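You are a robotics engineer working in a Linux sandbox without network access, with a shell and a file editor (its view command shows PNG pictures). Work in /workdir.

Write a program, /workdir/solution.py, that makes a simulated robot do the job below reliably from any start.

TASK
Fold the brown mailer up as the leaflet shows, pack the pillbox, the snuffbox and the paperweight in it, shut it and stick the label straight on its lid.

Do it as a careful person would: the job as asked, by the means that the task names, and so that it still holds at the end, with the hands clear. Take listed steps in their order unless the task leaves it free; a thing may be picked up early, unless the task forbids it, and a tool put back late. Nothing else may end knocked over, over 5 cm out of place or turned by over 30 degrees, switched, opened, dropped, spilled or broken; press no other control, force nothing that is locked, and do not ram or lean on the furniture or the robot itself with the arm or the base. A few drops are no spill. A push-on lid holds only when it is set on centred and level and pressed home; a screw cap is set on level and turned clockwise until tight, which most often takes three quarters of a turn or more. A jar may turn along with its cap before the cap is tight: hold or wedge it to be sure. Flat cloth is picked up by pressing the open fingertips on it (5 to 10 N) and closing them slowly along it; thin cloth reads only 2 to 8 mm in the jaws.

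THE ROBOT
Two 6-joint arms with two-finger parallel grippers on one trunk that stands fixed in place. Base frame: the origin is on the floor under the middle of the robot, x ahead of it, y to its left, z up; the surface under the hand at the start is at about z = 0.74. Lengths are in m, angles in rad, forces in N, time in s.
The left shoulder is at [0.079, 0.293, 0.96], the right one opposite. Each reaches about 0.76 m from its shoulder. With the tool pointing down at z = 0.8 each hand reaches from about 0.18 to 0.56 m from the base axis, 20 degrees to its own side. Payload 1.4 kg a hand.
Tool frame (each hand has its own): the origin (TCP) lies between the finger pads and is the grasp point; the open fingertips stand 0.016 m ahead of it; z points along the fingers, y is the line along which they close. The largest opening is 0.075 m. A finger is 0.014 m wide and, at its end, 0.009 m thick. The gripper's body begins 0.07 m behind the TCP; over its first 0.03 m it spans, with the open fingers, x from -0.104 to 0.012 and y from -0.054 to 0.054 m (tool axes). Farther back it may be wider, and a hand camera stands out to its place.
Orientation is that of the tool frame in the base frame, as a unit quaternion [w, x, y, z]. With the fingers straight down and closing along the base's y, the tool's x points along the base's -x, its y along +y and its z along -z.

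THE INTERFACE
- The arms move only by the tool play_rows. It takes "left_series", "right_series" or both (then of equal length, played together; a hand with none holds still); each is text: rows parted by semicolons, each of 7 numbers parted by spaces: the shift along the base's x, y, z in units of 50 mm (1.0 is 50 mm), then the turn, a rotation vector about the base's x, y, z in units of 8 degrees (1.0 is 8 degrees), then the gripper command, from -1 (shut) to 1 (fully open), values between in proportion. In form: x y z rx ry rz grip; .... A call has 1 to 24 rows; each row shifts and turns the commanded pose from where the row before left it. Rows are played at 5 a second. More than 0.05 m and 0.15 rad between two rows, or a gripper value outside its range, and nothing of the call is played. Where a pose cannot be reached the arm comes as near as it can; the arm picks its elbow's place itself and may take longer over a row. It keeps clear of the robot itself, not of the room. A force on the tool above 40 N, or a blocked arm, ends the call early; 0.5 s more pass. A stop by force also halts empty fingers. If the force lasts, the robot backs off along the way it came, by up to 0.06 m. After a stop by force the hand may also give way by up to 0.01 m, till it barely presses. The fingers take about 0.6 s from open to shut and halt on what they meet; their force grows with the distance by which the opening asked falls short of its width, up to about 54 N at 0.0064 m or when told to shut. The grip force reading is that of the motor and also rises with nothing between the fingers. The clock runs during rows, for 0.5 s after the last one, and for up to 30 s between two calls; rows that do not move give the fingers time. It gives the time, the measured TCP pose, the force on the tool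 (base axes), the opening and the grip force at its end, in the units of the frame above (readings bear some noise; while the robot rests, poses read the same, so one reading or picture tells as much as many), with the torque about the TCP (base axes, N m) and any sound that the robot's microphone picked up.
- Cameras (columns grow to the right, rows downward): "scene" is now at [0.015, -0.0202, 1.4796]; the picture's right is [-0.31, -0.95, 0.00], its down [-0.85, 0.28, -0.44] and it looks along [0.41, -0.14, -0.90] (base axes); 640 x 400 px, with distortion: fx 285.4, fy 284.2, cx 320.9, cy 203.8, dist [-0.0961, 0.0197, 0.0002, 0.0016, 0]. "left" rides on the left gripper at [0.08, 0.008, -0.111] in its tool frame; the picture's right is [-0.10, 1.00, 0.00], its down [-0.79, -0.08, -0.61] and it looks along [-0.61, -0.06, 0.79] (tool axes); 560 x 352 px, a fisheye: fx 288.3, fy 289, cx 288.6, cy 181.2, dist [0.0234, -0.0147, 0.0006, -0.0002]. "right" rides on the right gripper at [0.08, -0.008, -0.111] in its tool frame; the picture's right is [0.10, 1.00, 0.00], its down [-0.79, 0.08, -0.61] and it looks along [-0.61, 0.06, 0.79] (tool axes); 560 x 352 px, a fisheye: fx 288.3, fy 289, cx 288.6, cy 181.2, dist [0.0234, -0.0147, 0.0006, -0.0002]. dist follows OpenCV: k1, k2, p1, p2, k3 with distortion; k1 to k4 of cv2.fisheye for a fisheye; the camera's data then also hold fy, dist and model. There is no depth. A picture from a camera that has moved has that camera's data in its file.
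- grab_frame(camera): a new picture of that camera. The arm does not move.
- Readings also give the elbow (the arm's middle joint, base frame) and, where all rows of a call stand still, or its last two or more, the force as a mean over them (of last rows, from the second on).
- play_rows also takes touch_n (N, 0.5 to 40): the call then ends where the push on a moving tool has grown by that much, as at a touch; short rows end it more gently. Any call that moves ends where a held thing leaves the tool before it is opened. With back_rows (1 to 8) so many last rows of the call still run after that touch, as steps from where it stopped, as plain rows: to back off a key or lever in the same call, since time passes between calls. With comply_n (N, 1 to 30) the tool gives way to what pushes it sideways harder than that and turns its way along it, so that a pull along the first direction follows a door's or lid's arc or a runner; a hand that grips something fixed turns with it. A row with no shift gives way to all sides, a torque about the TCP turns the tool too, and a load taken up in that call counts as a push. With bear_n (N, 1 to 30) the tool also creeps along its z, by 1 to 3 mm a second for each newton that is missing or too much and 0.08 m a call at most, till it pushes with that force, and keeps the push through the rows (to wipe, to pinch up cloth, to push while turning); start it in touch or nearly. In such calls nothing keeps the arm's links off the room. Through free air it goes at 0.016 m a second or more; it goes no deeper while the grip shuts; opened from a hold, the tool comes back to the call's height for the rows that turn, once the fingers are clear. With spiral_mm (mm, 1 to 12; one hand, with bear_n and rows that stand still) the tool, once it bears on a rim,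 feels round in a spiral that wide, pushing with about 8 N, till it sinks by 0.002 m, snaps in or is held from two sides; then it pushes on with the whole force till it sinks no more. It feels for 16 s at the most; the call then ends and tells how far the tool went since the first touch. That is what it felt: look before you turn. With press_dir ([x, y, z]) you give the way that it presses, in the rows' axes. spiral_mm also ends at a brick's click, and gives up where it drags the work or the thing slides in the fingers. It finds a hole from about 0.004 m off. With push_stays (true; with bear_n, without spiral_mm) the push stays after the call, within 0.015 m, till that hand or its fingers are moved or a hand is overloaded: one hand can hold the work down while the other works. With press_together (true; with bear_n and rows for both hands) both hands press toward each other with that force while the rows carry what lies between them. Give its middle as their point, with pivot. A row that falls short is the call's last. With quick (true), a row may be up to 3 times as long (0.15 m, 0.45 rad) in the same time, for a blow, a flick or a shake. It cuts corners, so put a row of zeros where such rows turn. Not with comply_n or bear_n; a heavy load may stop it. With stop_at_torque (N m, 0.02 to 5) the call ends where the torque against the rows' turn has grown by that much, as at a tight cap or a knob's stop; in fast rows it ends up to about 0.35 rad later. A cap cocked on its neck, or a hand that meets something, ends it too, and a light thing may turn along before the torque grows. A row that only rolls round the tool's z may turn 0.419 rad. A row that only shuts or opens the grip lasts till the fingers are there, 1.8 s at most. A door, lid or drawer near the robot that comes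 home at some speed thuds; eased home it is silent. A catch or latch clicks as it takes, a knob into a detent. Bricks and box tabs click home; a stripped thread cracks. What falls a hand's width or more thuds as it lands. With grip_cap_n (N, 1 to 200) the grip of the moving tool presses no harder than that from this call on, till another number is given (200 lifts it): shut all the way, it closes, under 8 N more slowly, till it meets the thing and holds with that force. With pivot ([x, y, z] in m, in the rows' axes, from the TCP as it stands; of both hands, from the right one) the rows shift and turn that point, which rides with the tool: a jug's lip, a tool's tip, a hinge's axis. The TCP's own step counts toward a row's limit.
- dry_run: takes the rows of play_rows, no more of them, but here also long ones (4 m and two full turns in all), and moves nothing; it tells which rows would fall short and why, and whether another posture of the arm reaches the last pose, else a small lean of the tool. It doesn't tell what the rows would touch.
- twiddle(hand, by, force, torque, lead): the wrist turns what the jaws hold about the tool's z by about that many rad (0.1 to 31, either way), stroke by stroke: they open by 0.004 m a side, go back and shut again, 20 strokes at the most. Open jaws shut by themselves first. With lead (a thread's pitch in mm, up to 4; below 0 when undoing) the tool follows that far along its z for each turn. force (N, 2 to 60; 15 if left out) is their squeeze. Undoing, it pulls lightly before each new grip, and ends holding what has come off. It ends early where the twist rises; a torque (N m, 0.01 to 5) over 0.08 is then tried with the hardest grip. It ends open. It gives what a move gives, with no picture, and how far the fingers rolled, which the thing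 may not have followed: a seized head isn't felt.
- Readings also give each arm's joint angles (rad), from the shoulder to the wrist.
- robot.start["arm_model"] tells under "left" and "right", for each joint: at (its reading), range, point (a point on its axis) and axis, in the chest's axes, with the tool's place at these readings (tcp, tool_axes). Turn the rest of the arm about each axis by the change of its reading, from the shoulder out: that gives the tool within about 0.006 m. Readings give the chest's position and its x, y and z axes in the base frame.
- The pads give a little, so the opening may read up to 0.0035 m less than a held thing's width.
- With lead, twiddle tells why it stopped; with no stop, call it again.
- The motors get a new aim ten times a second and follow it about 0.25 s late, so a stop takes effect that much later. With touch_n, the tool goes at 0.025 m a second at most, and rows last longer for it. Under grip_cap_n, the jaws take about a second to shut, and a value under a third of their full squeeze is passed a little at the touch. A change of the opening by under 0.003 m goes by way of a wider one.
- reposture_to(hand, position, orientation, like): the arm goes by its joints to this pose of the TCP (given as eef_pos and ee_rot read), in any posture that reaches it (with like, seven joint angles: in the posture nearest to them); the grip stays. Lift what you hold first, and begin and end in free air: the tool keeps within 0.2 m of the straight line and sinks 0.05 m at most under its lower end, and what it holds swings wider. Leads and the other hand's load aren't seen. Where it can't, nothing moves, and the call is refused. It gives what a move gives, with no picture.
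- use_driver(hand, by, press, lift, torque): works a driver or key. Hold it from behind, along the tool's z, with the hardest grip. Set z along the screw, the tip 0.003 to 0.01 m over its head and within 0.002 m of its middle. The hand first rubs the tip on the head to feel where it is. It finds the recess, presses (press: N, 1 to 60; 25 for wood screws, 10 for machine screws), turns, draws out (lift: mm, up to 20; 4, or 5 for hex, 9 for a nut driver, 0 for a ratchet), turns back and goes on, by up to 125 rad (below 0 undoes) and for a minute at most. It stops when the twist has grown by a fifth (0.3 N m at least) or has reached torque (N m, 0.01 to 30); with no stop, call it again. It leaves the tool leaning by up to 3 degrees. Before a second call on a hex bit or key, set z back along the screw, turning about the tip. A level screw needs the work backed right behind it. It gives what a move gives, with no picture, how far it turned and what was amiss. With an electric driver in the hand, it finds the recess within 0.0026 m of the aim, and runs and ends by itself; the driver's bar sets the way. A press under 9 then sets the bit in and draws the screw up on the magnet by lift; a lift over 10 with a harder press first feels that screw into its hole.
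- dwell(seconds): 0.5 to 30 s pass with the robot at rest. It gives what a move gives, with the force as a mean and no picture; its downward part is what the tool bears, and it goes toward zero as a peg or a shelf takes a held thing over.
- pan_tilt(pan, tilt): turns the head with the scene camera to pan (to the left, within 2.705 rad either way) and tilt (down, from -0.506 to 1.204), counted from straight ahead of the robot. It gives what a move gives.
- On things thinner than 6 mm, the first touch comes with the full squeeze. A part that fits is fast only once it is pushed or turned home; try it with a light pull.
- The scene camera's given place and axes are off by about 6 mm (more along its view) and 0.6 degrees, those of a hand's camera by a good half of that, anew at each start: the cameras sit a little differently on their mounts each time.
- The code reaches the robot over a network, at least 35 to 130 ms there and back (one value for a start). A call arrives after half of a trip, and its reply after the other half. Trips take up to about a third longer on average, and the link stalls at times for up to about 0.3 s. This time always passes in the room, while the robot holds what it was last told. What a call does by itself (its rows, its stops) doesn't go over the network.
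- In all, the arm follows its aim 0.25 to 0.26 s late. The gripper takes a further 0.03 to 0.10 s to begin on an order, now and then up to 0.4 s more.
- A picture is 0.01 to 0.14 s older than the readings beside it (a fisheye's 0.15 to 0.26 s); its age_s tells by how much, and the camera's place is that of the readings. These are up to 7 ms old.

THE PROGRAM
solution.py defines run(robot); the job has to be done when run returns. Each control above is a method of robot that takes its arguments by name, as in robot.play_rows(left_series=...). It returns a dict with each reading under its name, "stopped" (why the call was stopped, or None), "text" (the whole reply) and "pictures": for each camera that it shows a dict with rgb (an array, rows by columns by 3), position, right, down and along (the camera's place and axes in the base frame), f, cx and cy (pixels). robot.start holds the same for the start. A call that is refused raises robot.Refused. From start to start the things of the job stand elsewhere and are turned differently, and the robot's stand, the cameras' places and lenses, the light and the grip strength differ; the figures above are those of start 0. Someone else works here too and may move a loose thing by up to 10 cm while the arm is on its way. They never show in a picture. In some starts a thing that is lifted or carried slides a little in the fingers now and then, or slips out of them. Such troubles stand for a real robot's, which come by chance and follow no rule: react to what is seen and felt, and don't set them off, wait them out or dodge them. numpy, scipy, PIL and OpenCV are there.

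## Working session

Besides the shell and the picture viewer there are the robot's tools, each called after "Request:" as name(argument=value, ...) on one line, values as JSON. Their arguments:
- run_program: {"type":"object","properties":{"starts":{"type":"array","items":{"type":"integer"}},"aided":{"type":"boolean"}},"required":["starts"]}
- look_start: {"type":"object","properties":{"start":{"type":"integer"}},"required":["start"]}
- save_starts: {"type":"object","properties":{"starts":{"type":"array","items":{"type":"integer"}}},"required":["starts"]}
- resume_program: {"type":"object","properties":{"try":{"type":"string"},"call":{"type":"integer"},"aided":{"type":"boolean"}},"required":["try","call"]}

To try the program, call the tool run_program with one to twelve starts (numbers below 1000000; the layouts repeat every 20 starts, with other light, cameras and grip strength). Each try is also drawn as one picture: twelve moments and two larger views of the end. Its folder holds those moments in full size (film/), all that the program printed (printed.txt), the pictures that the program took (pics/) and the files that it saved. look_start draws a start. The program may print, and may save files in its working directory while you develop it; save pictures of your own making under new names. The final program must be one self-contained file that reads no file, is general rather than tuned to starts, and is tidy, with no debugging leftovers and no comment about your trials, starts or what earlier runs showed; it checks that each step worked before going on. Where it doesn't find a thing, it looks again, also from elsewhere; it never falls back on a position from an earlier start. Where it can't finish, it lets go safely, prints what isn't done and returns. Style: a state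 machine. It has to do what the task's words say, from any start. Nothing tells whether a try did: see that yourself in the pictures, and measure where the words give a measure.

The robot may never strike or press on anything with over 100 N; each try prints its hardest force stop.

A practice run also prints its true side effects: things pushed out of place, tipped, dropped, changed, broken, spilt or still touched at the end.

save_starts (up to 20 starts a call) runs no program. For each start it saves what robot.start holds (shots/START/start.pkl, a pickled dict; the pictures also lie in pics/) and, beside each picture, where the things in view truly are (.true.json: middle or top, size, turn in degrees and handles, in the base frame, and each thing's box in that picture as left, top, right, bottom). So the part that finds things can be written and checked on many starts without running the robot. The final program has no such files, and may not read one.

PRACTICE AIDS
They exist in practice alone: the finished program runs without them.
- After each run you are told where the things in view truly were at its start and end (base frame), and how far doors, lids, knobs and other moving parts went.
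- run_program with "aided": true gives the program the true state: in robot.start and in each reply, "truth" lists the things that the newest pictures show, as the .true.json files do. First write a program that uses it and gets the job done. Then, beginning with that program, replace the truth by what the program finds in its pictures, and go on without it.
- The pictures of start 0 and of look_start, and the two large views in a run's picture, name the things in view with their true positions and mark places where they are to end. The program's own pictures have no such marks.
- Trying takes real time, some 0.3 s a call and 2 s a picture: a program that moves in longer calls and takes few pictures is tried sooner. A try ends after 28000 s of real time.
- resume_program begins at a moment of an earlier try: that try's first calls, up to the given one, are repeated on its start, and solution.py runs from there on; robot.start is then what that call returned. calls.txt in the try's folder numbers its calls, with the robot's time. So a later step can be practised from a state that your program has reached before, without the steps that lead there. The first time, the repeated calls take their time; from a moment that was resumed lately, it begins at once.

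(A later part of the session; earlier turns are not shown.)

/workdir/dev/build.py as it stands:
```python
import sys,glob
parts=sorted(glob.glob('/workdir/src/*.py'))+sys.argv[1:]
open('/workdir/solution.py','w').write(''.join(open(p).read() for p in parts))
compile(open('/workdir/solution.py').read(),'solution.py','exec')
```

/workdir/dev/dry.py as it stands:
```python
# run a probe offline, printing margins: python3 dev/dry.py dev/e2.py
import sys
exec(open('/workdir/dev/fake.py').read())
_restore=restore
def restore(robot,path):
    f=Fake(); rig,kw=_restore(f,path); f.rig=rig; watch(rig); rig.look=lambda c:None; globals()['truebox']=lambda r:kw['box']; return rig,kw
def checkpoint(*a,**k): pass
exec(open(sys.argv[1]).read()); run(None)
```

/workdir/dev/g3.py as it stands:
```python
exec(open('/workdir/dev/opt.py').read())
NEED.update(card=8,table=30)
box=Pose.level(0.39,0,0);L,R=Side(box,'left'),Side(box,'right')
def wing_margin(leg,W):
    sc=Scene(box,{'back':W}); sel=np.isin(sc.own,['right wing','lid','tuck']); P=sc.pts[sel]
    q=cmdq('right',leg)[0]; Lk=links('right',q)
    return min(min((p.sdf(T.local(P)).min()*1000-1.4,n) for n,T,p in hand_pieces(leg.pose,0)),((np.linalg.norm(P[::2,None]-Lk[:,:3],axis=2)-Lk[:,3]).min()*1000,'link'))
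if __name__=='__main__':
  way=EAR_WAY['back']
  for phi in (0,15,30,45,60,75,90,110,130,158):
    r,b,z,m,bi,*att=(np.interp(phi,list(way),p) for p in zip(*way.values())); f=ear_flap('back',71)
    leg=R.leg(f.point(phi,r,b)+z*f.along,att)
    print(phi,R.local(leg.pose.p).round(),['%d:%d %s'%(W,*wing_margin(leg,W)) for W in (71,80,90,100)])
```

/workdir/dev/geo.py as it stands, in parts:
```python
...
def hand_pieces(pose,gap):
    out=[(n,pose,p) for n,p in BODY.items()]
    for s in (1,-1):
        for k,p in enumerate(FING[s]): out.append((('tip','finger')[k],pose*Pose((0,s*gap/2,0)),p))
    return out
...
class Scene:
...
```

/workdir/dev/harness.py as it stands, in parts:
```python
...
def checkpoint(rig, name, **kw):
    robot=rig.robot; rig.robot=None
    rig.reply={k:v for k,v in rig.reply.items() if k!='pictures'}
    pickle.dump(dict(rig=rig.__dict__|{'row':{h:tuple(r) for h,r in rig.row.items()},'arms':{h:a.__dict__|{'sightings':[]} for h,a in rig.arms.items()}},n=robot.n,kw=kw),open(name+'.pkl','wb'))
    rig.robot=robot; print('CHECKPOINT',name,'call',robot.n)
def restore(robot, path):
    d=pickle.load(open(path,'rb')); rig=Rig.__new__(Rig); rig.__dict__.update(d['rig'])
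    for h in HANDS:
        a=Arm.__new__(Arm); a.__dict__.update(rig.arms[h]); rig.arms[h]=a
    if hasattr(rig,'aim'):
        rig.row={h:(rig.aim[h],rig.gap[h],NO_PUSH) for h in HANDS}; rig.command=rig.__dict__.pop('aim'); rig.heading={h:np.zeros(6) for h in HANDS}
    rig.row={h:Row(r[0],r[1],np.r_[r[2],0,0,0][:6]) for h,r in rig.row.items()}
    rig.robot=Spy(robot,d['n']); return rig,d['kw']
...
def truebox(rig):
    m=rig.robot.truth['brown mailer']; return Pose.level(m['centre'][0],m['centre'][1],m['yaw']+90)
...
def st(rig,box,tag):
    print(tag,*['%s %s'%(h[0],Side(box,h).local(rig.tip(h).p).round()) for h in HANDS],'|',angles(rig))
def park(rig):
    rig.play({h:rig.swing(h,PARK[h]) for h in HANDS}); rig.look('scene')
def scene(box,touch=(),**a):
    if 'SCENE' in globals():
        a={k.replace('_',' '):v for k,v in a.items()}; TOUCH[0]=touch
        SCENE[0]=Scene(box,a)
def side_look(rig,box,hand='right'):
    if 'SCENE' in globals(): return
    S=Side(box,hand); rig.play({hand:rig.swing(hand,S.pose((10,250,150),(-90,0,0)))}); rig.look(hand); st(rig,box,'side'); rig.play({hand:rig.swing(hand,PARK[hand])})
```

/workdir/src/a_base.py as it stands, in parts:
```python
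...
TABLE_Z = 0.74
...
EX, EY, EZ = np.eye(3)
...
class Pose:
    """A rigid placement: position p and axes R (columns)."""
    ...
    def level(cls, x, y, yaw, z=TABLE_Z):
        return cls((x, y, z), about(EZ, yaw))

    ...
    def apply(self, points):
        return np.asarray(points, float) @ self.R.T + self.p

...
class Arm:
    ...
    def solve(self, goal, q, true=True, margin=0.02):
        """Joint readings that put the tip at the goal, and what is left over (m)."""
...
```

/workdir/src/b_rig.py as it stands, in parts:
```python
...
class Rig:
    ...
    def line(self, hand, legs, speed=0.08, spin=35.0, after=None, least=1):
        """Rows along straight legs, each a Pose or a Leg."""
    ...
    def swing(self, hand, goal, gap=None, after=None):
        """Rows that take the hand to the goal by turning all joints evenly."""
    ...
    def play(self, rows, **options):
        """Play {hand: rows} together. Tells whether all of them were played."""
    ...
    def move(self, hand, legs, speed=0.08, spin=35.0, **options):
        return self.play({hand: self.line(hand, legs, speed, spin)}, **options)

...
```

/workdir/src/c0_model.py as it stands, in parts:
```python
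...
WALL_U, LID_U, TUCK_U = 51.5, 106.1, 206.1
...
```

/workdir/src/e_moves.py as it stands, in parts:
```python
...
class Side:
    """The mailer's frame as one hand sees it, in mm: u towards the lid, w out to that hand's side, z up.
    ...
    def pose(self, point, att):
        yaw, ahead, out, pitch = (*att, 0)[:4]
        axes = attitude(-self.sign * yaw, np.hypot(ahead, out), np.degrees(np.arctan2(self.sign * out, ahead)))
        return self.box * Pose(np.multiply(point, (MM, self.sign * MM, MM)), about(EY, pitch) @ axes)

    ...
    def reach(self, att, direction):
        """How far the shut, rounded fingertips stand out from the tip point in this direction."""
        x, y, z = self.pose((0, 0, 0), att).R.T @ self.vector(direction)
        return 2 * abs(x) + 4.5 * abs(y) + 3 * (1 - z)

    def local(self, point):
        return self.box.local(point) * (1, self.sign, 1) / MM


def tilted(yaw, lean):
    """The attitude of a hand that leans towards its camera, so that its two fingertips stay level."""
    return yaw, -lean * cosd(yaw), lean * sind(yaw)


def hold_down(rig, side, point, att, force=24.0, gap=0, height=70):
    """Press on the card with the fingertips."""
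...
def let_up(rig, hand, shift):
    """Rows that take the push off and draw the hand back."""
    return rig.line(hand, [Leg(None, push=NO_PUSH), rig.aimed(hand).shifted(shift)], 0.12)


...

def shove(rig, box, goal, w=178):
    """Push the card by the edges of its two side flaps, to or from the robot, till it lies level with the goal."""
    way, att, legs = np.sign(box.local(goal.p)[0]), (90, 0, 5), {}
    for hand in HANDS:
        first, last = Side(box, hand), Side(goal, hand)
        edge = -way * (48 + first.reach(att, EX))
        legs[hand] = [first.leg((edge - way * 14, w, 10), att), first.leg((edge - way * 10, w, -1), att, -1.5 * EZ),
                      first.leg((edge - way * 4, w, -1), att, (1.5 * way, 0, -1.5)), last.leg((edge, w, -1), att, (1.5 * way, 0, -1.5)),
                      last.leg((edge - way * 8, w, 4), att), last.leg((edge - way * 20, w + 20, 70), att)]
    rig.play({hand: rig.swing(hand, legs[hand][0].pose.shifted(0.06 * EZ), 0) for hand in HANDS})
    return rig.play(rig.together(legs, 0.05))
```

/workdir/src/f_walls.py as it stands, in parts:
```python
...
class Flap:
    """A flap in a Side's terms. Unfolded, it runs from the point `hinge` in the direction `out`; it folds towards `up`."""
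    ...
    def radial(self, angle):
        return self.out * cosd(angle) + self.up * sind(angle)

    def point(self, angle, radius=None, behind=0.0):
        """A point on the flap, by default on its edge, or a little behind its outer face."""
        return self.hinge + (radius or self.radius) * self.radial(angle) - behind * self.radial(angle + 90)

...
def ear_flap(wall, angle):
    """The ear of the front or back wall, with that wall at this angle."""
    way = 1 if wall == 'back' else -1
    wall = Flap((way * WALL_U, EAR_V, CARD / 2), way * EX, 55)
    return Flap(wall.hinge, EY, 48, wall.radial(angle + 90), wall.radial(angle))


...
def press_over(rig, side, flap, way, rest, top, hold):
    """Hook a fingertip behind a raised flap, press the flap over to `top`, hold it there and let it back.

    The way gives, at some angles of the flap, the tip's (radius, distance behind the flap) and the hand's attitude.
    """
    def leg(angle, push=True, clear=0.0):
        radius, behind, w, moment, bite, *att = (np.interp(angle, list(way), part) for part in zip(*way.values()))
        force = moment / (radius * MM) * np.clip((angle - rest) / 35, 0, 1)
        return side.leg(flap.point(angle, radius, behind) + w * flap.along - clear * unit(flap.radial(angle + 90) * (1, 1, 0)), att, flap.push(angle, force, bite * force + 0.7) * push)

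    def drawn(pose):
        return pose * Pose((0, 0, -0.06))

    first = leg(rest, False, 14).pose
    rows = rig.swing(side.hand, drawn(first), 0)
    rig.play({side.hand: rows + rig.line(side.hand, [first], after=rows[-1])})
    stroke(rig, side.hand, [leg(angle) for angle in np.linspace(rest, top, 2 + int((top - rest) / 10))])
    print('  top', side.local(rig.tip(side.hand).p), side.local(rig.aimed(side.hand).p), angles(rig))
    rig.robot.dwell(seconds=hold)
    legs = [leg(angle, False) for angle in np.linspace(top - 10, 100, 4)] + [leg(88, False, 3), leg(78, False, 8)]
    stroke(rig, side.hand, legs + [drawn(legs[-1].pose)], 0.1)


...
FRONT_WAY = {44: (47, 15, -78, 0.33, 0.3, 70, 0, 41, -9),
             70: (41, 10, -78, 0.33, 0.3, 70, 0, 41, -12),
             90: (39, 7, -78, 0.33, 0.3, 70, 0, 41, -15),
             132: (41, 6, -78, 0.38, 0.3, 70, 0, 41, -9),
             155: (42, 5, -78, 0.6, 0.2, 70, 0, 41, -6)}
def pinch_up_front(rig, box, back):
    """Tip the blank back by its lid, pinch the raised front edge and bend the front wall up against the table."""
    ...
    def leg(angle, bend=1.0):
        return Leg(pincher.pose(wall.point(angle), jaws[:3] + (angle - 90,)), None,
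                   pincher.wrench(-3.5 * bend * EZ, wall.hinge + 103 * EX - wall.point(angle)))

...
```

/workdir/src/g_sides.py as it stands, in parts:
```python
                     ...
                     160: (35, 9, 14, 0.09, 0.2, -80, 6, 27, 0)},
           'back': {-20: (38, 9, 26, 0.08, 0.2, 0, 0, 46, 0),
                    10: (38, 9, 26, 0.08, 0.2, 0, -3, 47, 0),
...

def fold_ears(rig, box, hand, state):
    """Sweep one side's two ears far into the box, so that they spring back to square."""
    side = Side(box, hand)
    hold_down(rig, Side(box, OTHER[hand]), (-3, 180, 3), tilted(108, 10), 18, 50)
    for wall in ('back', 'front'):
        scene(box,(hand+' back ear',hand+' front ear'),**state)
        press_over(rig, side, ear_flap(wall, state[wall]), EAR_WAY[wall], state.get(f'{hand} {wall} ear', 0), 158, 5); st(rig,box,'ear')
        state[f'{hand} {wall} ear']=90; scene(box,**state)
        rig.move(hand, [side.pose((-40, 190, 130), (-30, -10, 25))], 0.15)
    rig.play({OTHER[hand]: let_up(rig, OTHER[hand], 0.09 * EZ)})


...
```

View /workdir/runs/049_start16/film.png

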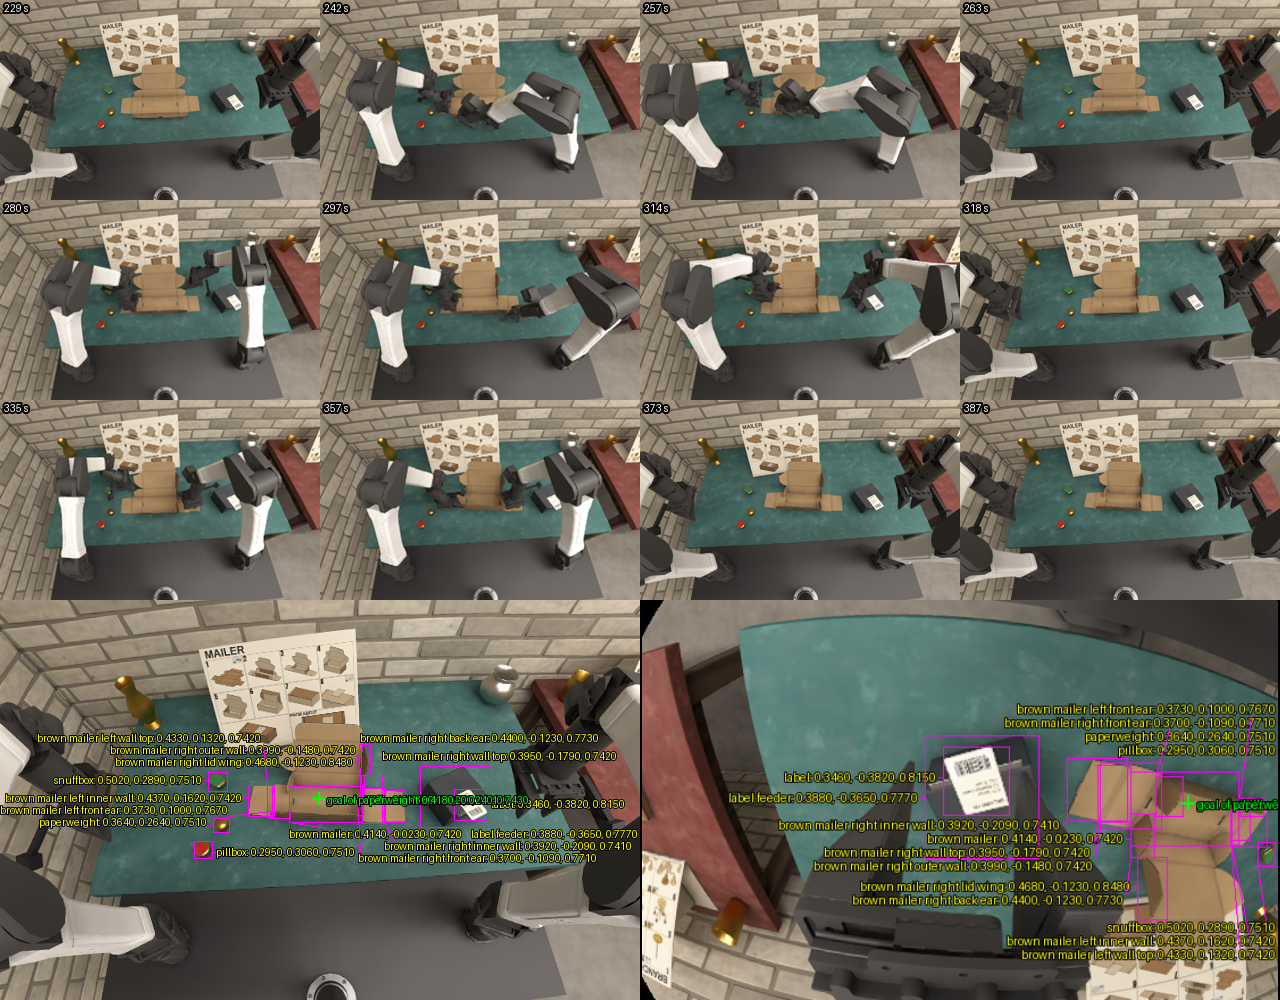

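```bash
cd /workdir; cat > dev/g5.py <<'E'
exec(open('/workdir/dev/g3.py').read().split("if __name__")[0])
front=Scene(box,{'front':86,'back':0}); FP_=front.pts[np.isin(front.own,['front','right front ear'])]
def ev(phi,att,r=36,z=16):
    f=ear_flap('back',82); n=f.radial(phi+90); leg=R.leg(f.point(phi,r,1.4+R.reach(att,n))+z*f.along,att)
    W=105 if phi<80 else 98 if phi<120 else 88
    w=min(wing_margin(leg,W)[0],wing_margin(leg,75)[0]); pcs=hand_pieces(leg.pose,0)
    fr=min(p.sdf(T.local(FP_)).min()*1000-1.4 for n,T,p in pcs)
    tb=min((T.apply(p.v)[:,2].min()-TABLE_Z)*1000 for n,T,p in pcs if n not in('tip','finger'))
    q,miss=ARMS['right'].solve(leg.pose,ARMS['right'].home,true=False); lim=ARMS['right'].limits; re=np.degrees(np.minimum(q-lim[:,0],lim[:,1]-q).min())-miss*3000
    low=max([R.local(x)[1] for n,T,p in pcs for x in T.apply(p.v) if x[2]<TABLE_Z+0.085])
    return w,fr,tb,re,low
for phi in (0,45,90,125,152):
  for yaw in (-70,-40,0,45,90):
    best=max(((min(m[0]-15,m[1]-3,m[2]-25,m[3]-8),(a,o),m) for a in range(-45,1,7) for o in range(0,50,8) for m in [ev(phi,(yaw,a,o))]),key=lambda t:t[0])
    print(phi,yaw,best[1],'wing %d front %d table %d reach %d low-w %d'%best[2])
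E
time python3 dev/g5.py
```

```text
0 -70 (-38, 24) wing 11 front 23 table 23 reach 30 low-w 279
0 -40 (-24, 32) wing 16 front 38 table 43 reach 52 low-w 287
0 0 (-3, 48) wing 16 front 77 table 32 reach 40 low-w 255
0 45 (-3, 48) wing 7 front 57 table 22 reach 41 low-w 295
0 90 (-3, 48) wing 4 front 60 table 14 reach 41 low-w 305
45 -70 (-45, 24) wing 11 front 7 table 21 reach 25 low-w 272
45 -40 (-38, 40) wing 17 front 36 table 24 reach 32 low-w 287
45 0 (-24, 48) wing 15 front 51 table 27 reach 45 low-w 244
45 45 (-3, 48) wing 6 front 49 table 26 reach 41 low-w 289
45 90 (-45, 32) wing 6 front 6 table 20 reach 23 low-w 284
90 -70 (-38, 24) wing 16 front 5 table 30 reach 24 low-w 249
90 -40 (-38, 40) wing 17 front 11 table 26 reach 29 low-w 263
90 0 (-31, 48) wing 7 front 32 table 20 reach 35 low-w 219
90 45 (-38, 32) wing 6 front 7 table 16 reach 30 low-w 236
90 90 (-38, 32) wing 18 front 9 table 31 reach 26 low-w 259
125 -70 (-38, 8) wing 19 front 6 table 54 reach 20 low-w 205
125 -40 (-45, 8) wing 20 front 1 table 40 reach 33 low-w 125
125 0 (-45, 0) wing 15 front 15 table 29 reach 44 low-w 134
125 45 (-45, 16) wing 12 front 0 table 21 reach 37 low-w 190
125 90 (-31, 0) wing 22 front 15 table 67 reach 57 low-w 91
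152 -70 (-45, 0) wing 19 front -2 table 42 reach 18 low-w 182
152 -40 (-45, 8) wing 8 front -5 table 38 reach 38 low-w 111
152 0 (-45, 0) wing 7 front 22 table 27 reach 49 low-w 119
152 45 (-45, 16) wing 5 front 0 table 20 reach 42 low-w 177
152 90 (-31, 0) wing 15 front 9 table 66 reach 62 low-w 78
real	0m23.431s
user	0m23.525s
sys	0m0.083s
```

```bash
cd /workdir; python3 - <<'E'
s=open('src/g_sides.py').read()
a=s.index("           'back': {"); b=s.index("def fold_ears")
s=s[:a]+'''           'back': {-20: (42, 20, 18, 0.06, 0.5, -40, -22, 30, 0),
                    0: (40, 17, 18, 0.06, 0.5, -40, -24, 30, 0),
                    45: (37, 8, 18, 0.06, 0.3, -42, -34, 31, 0),
                    90: (35, 7, 16, 0.07, 0.2, -55, -38, 25, 0),
                    125: (35, 8, 15, 0.08, 0.2, -68, -36, 10, 0),
                    150: (35, 8, 15, 0.08, 0.2, -70, -36, 5, 0)}}


'''+s[b:]
s=s.replace("0), 158, 5)","0), 142, 5)")
open('src/g_sides.py','w').write(s)
s=open('src/f_walls.py').read()
s=s.replace("flap.point(angle, radius, behind) + w","flap.point(angle, radius + wide, behind) + w").replace("def leg(angle, push=True, clear=0.0):","def leg(angle, push=True, clear=0.0, wide=0.0):").replace("first = leg(rest, False, 14).pose","first = leg(rest, False, 14, 6).pose")
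open('src/f_walls.py','w').write(s)
s=open('src/e_moves.py').read()
s=s[:s.index('def shove')]+'''def shove(rig, box, goal):
    """Push the card away from the robot by the foot of its raised back wall."""
    att, first, last = (90, -38, 10), Side(box, 'right'), Side(goal, 'right')
    foot = np.array([WALL_U - first.reach(att, EX), 0, 14])
    rows = rig.swing('right', first.pose(foot + (-50, 20, 70), att), 0)
    rows += rig.line('right', [first.pose(foot - 12 * EX, att)], after=rows[-1])
    rows += rig.line('right', [first.pose(foot, att), last.pose(foot, att)], 0.04, after=rows[-1])
    rows += rig.line('right', [last.pose(foot + (-50, 20, 70), att)], after=rows[-1])
    return rig.play({'right': rows})
'''
open('src/e_moves.py','w').write(s)
E
cat > dev/e2.py <<'E'
def run(robot):
    rig,kw=restore(robot,'/workdir/runs/047_start16/p4.pkl'); box=kw['box']
    goal=Pose.level(0.41,0,0); scene(box,back=80)
    shove(rig,box,goal); scene(goal,back=80); park(rig); box=truebox(rig) if rig.robot.truth else goal; st(rig,box,'slid')
    side_look(rig,box)
    pinch_up_front(rig,box,80)
    park(rig); st(rig,box,'end'); box=truebox(rig) if rig.robot.truth else goal
    checkpoint(rig,'p5',box=box)
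    L,R=Side(box,'left'),Side(box,'right')
    scene(box,('front',),back=76,front=44)
    hold_down(rig,L,(-8,182,3),tilted(92,36),22,60); st(rig,box,'hold')
    rig.play({'right':rig.swing('right',R.pose((-110,40,130),(70,0,41)),0)})
    press_over(rig,R,Flap((-WALL_U,0,1.4),-EX,55.2),FRONT_WAY,44,160,6); st(rig,box,'off')
    rig.play({'left':let_up(rig,'left',(0,0.03,0.08))})
    rig.move('right',[R.pose((-110,60,140),(70,0,41))],0.15)
    park(rig); side_look(rig,box); box=truebox(rig) if rig.robot.truth else goal
    checkpoint(rig,'p6',box=box)
    state={'back':76,'front':86,'right back ear':-21,'left back ear':-21,'right front ear':-15,'left front ear':-15}; scene(box,**state)
    for hand in ('right','left'):
        side_look(rig,box,hand)
        fold_ears(rig,box,hand,state)
        park(rig); box=truebox(rig) if rig.robot.truth else goal
    side_look(rig,box,'left'); side_look(rig,box)
    checkpoint(rig,'p7',box=box)
E
python3 dev/dry.py dev/e2.py | grep -E 'real|other|card|block';  python3 dev/build.py dev/harness.py dev/e2.py
```

```text
shove<run        r.card -8(finger/back@28/35)
pinch_up_<run    r.block 10(link@21/22)
move<pinch_up_   l.card -12(finger/tuck@10/11)
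move<pinch_up_   r.block 18(link@0/5)
pinch_up_<run    l.card -10(finger/tuck@0/10) r.block 22(motor@9/10)
move<pinch_up_   r.block 24(motor@0/10)
move<pinch_up_   r.block 23(body@3/4)
stroke<press_ove r.card 3(finger/front@2/14)
stroke<press_ove r.card 8(cam/front@8/12)
press_ove<fold_ears r.card 2(body/right wing@16/17)
stroke<press_ove r.card -1(body/right wing@0/19)
stroke<press_ove r.card 5(body/right front ear@0/9)
stroke<press_ove r.card 1(finger/right front ear@4/18)
press_ove<fold_ears l.card 2(body/left wing@16/17)
stroke<press_ove l.card -1(body/left wing@0/19)
stroke<press_ove l.card 5(body/left front ear@0/9)
stroke<press_ove l.card 1(finger/left front ear@4/18)
```

```bash
cd /workdir; ls src dev; wc -l src/*.py dev/*.py
```

```text
dev:
build.py
cal.pkl
cal2.pkl
camx.py
dry.py
e0.py
e1.py
e2.py
e3.py
fake.py
fing.py
fing2.py
fing3.py
fit0.py
fit1.py
fit2.py
fit3.py
fit4.py
fit5.py
fit6.py
g1.py
g2.py
g3.py
g4.py
g5.py
geo.py
harness.py
kin0.py
off.py
opt.py
reach.py
t1.py
top.py
truthgeo.py

src:
a_base.py
b_rig.py
c0_model.py
c_blank.py
d_calib.py
e_moves.py
f_walls.py
g_sides.py
  292 src/a_base.py
  150 src/b_rig.py
   50 src/c0_model.py
   89 src/c_blank.py
   34 src/d_calib.py
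   93 src/e_moves.py
  118 src/f_walls.py
   48 src/g_sides.py
    4 dev/build.py
   25 dev/camx.py
    8 dev/dry.py
   13 dev/e0.py
   31 dev/e1.py
   24 dev/e2.py
   13 dev/e3.py
   57 dev/fake.py
   23 dev/fing.py
   11 dev/fing2.py
   43 dev/fing3.py
   79 dev/fit0.py
   30 dev/fit1.py
   45 dev/fit2.py
   55 dev/fit3.py
   25 dev/fit4.py
   41 dev/fit5.py
   41 dev/fit6.py
   19 dev/g1.py
    8 dev/g2.py
   13 dev/g3.py
   21 dev/g4.py
   15 dev/g5.py
   91 dev/geo.py
   72 dev/harness.py
   31 dev/kin0.py
    9 dev/off.py
   37 dev/opt.py
   15 dev/reach.py
   11 dev/t1.py
   23 dev/top.py
   16 dev/truthgeo.py
 1823 total
```

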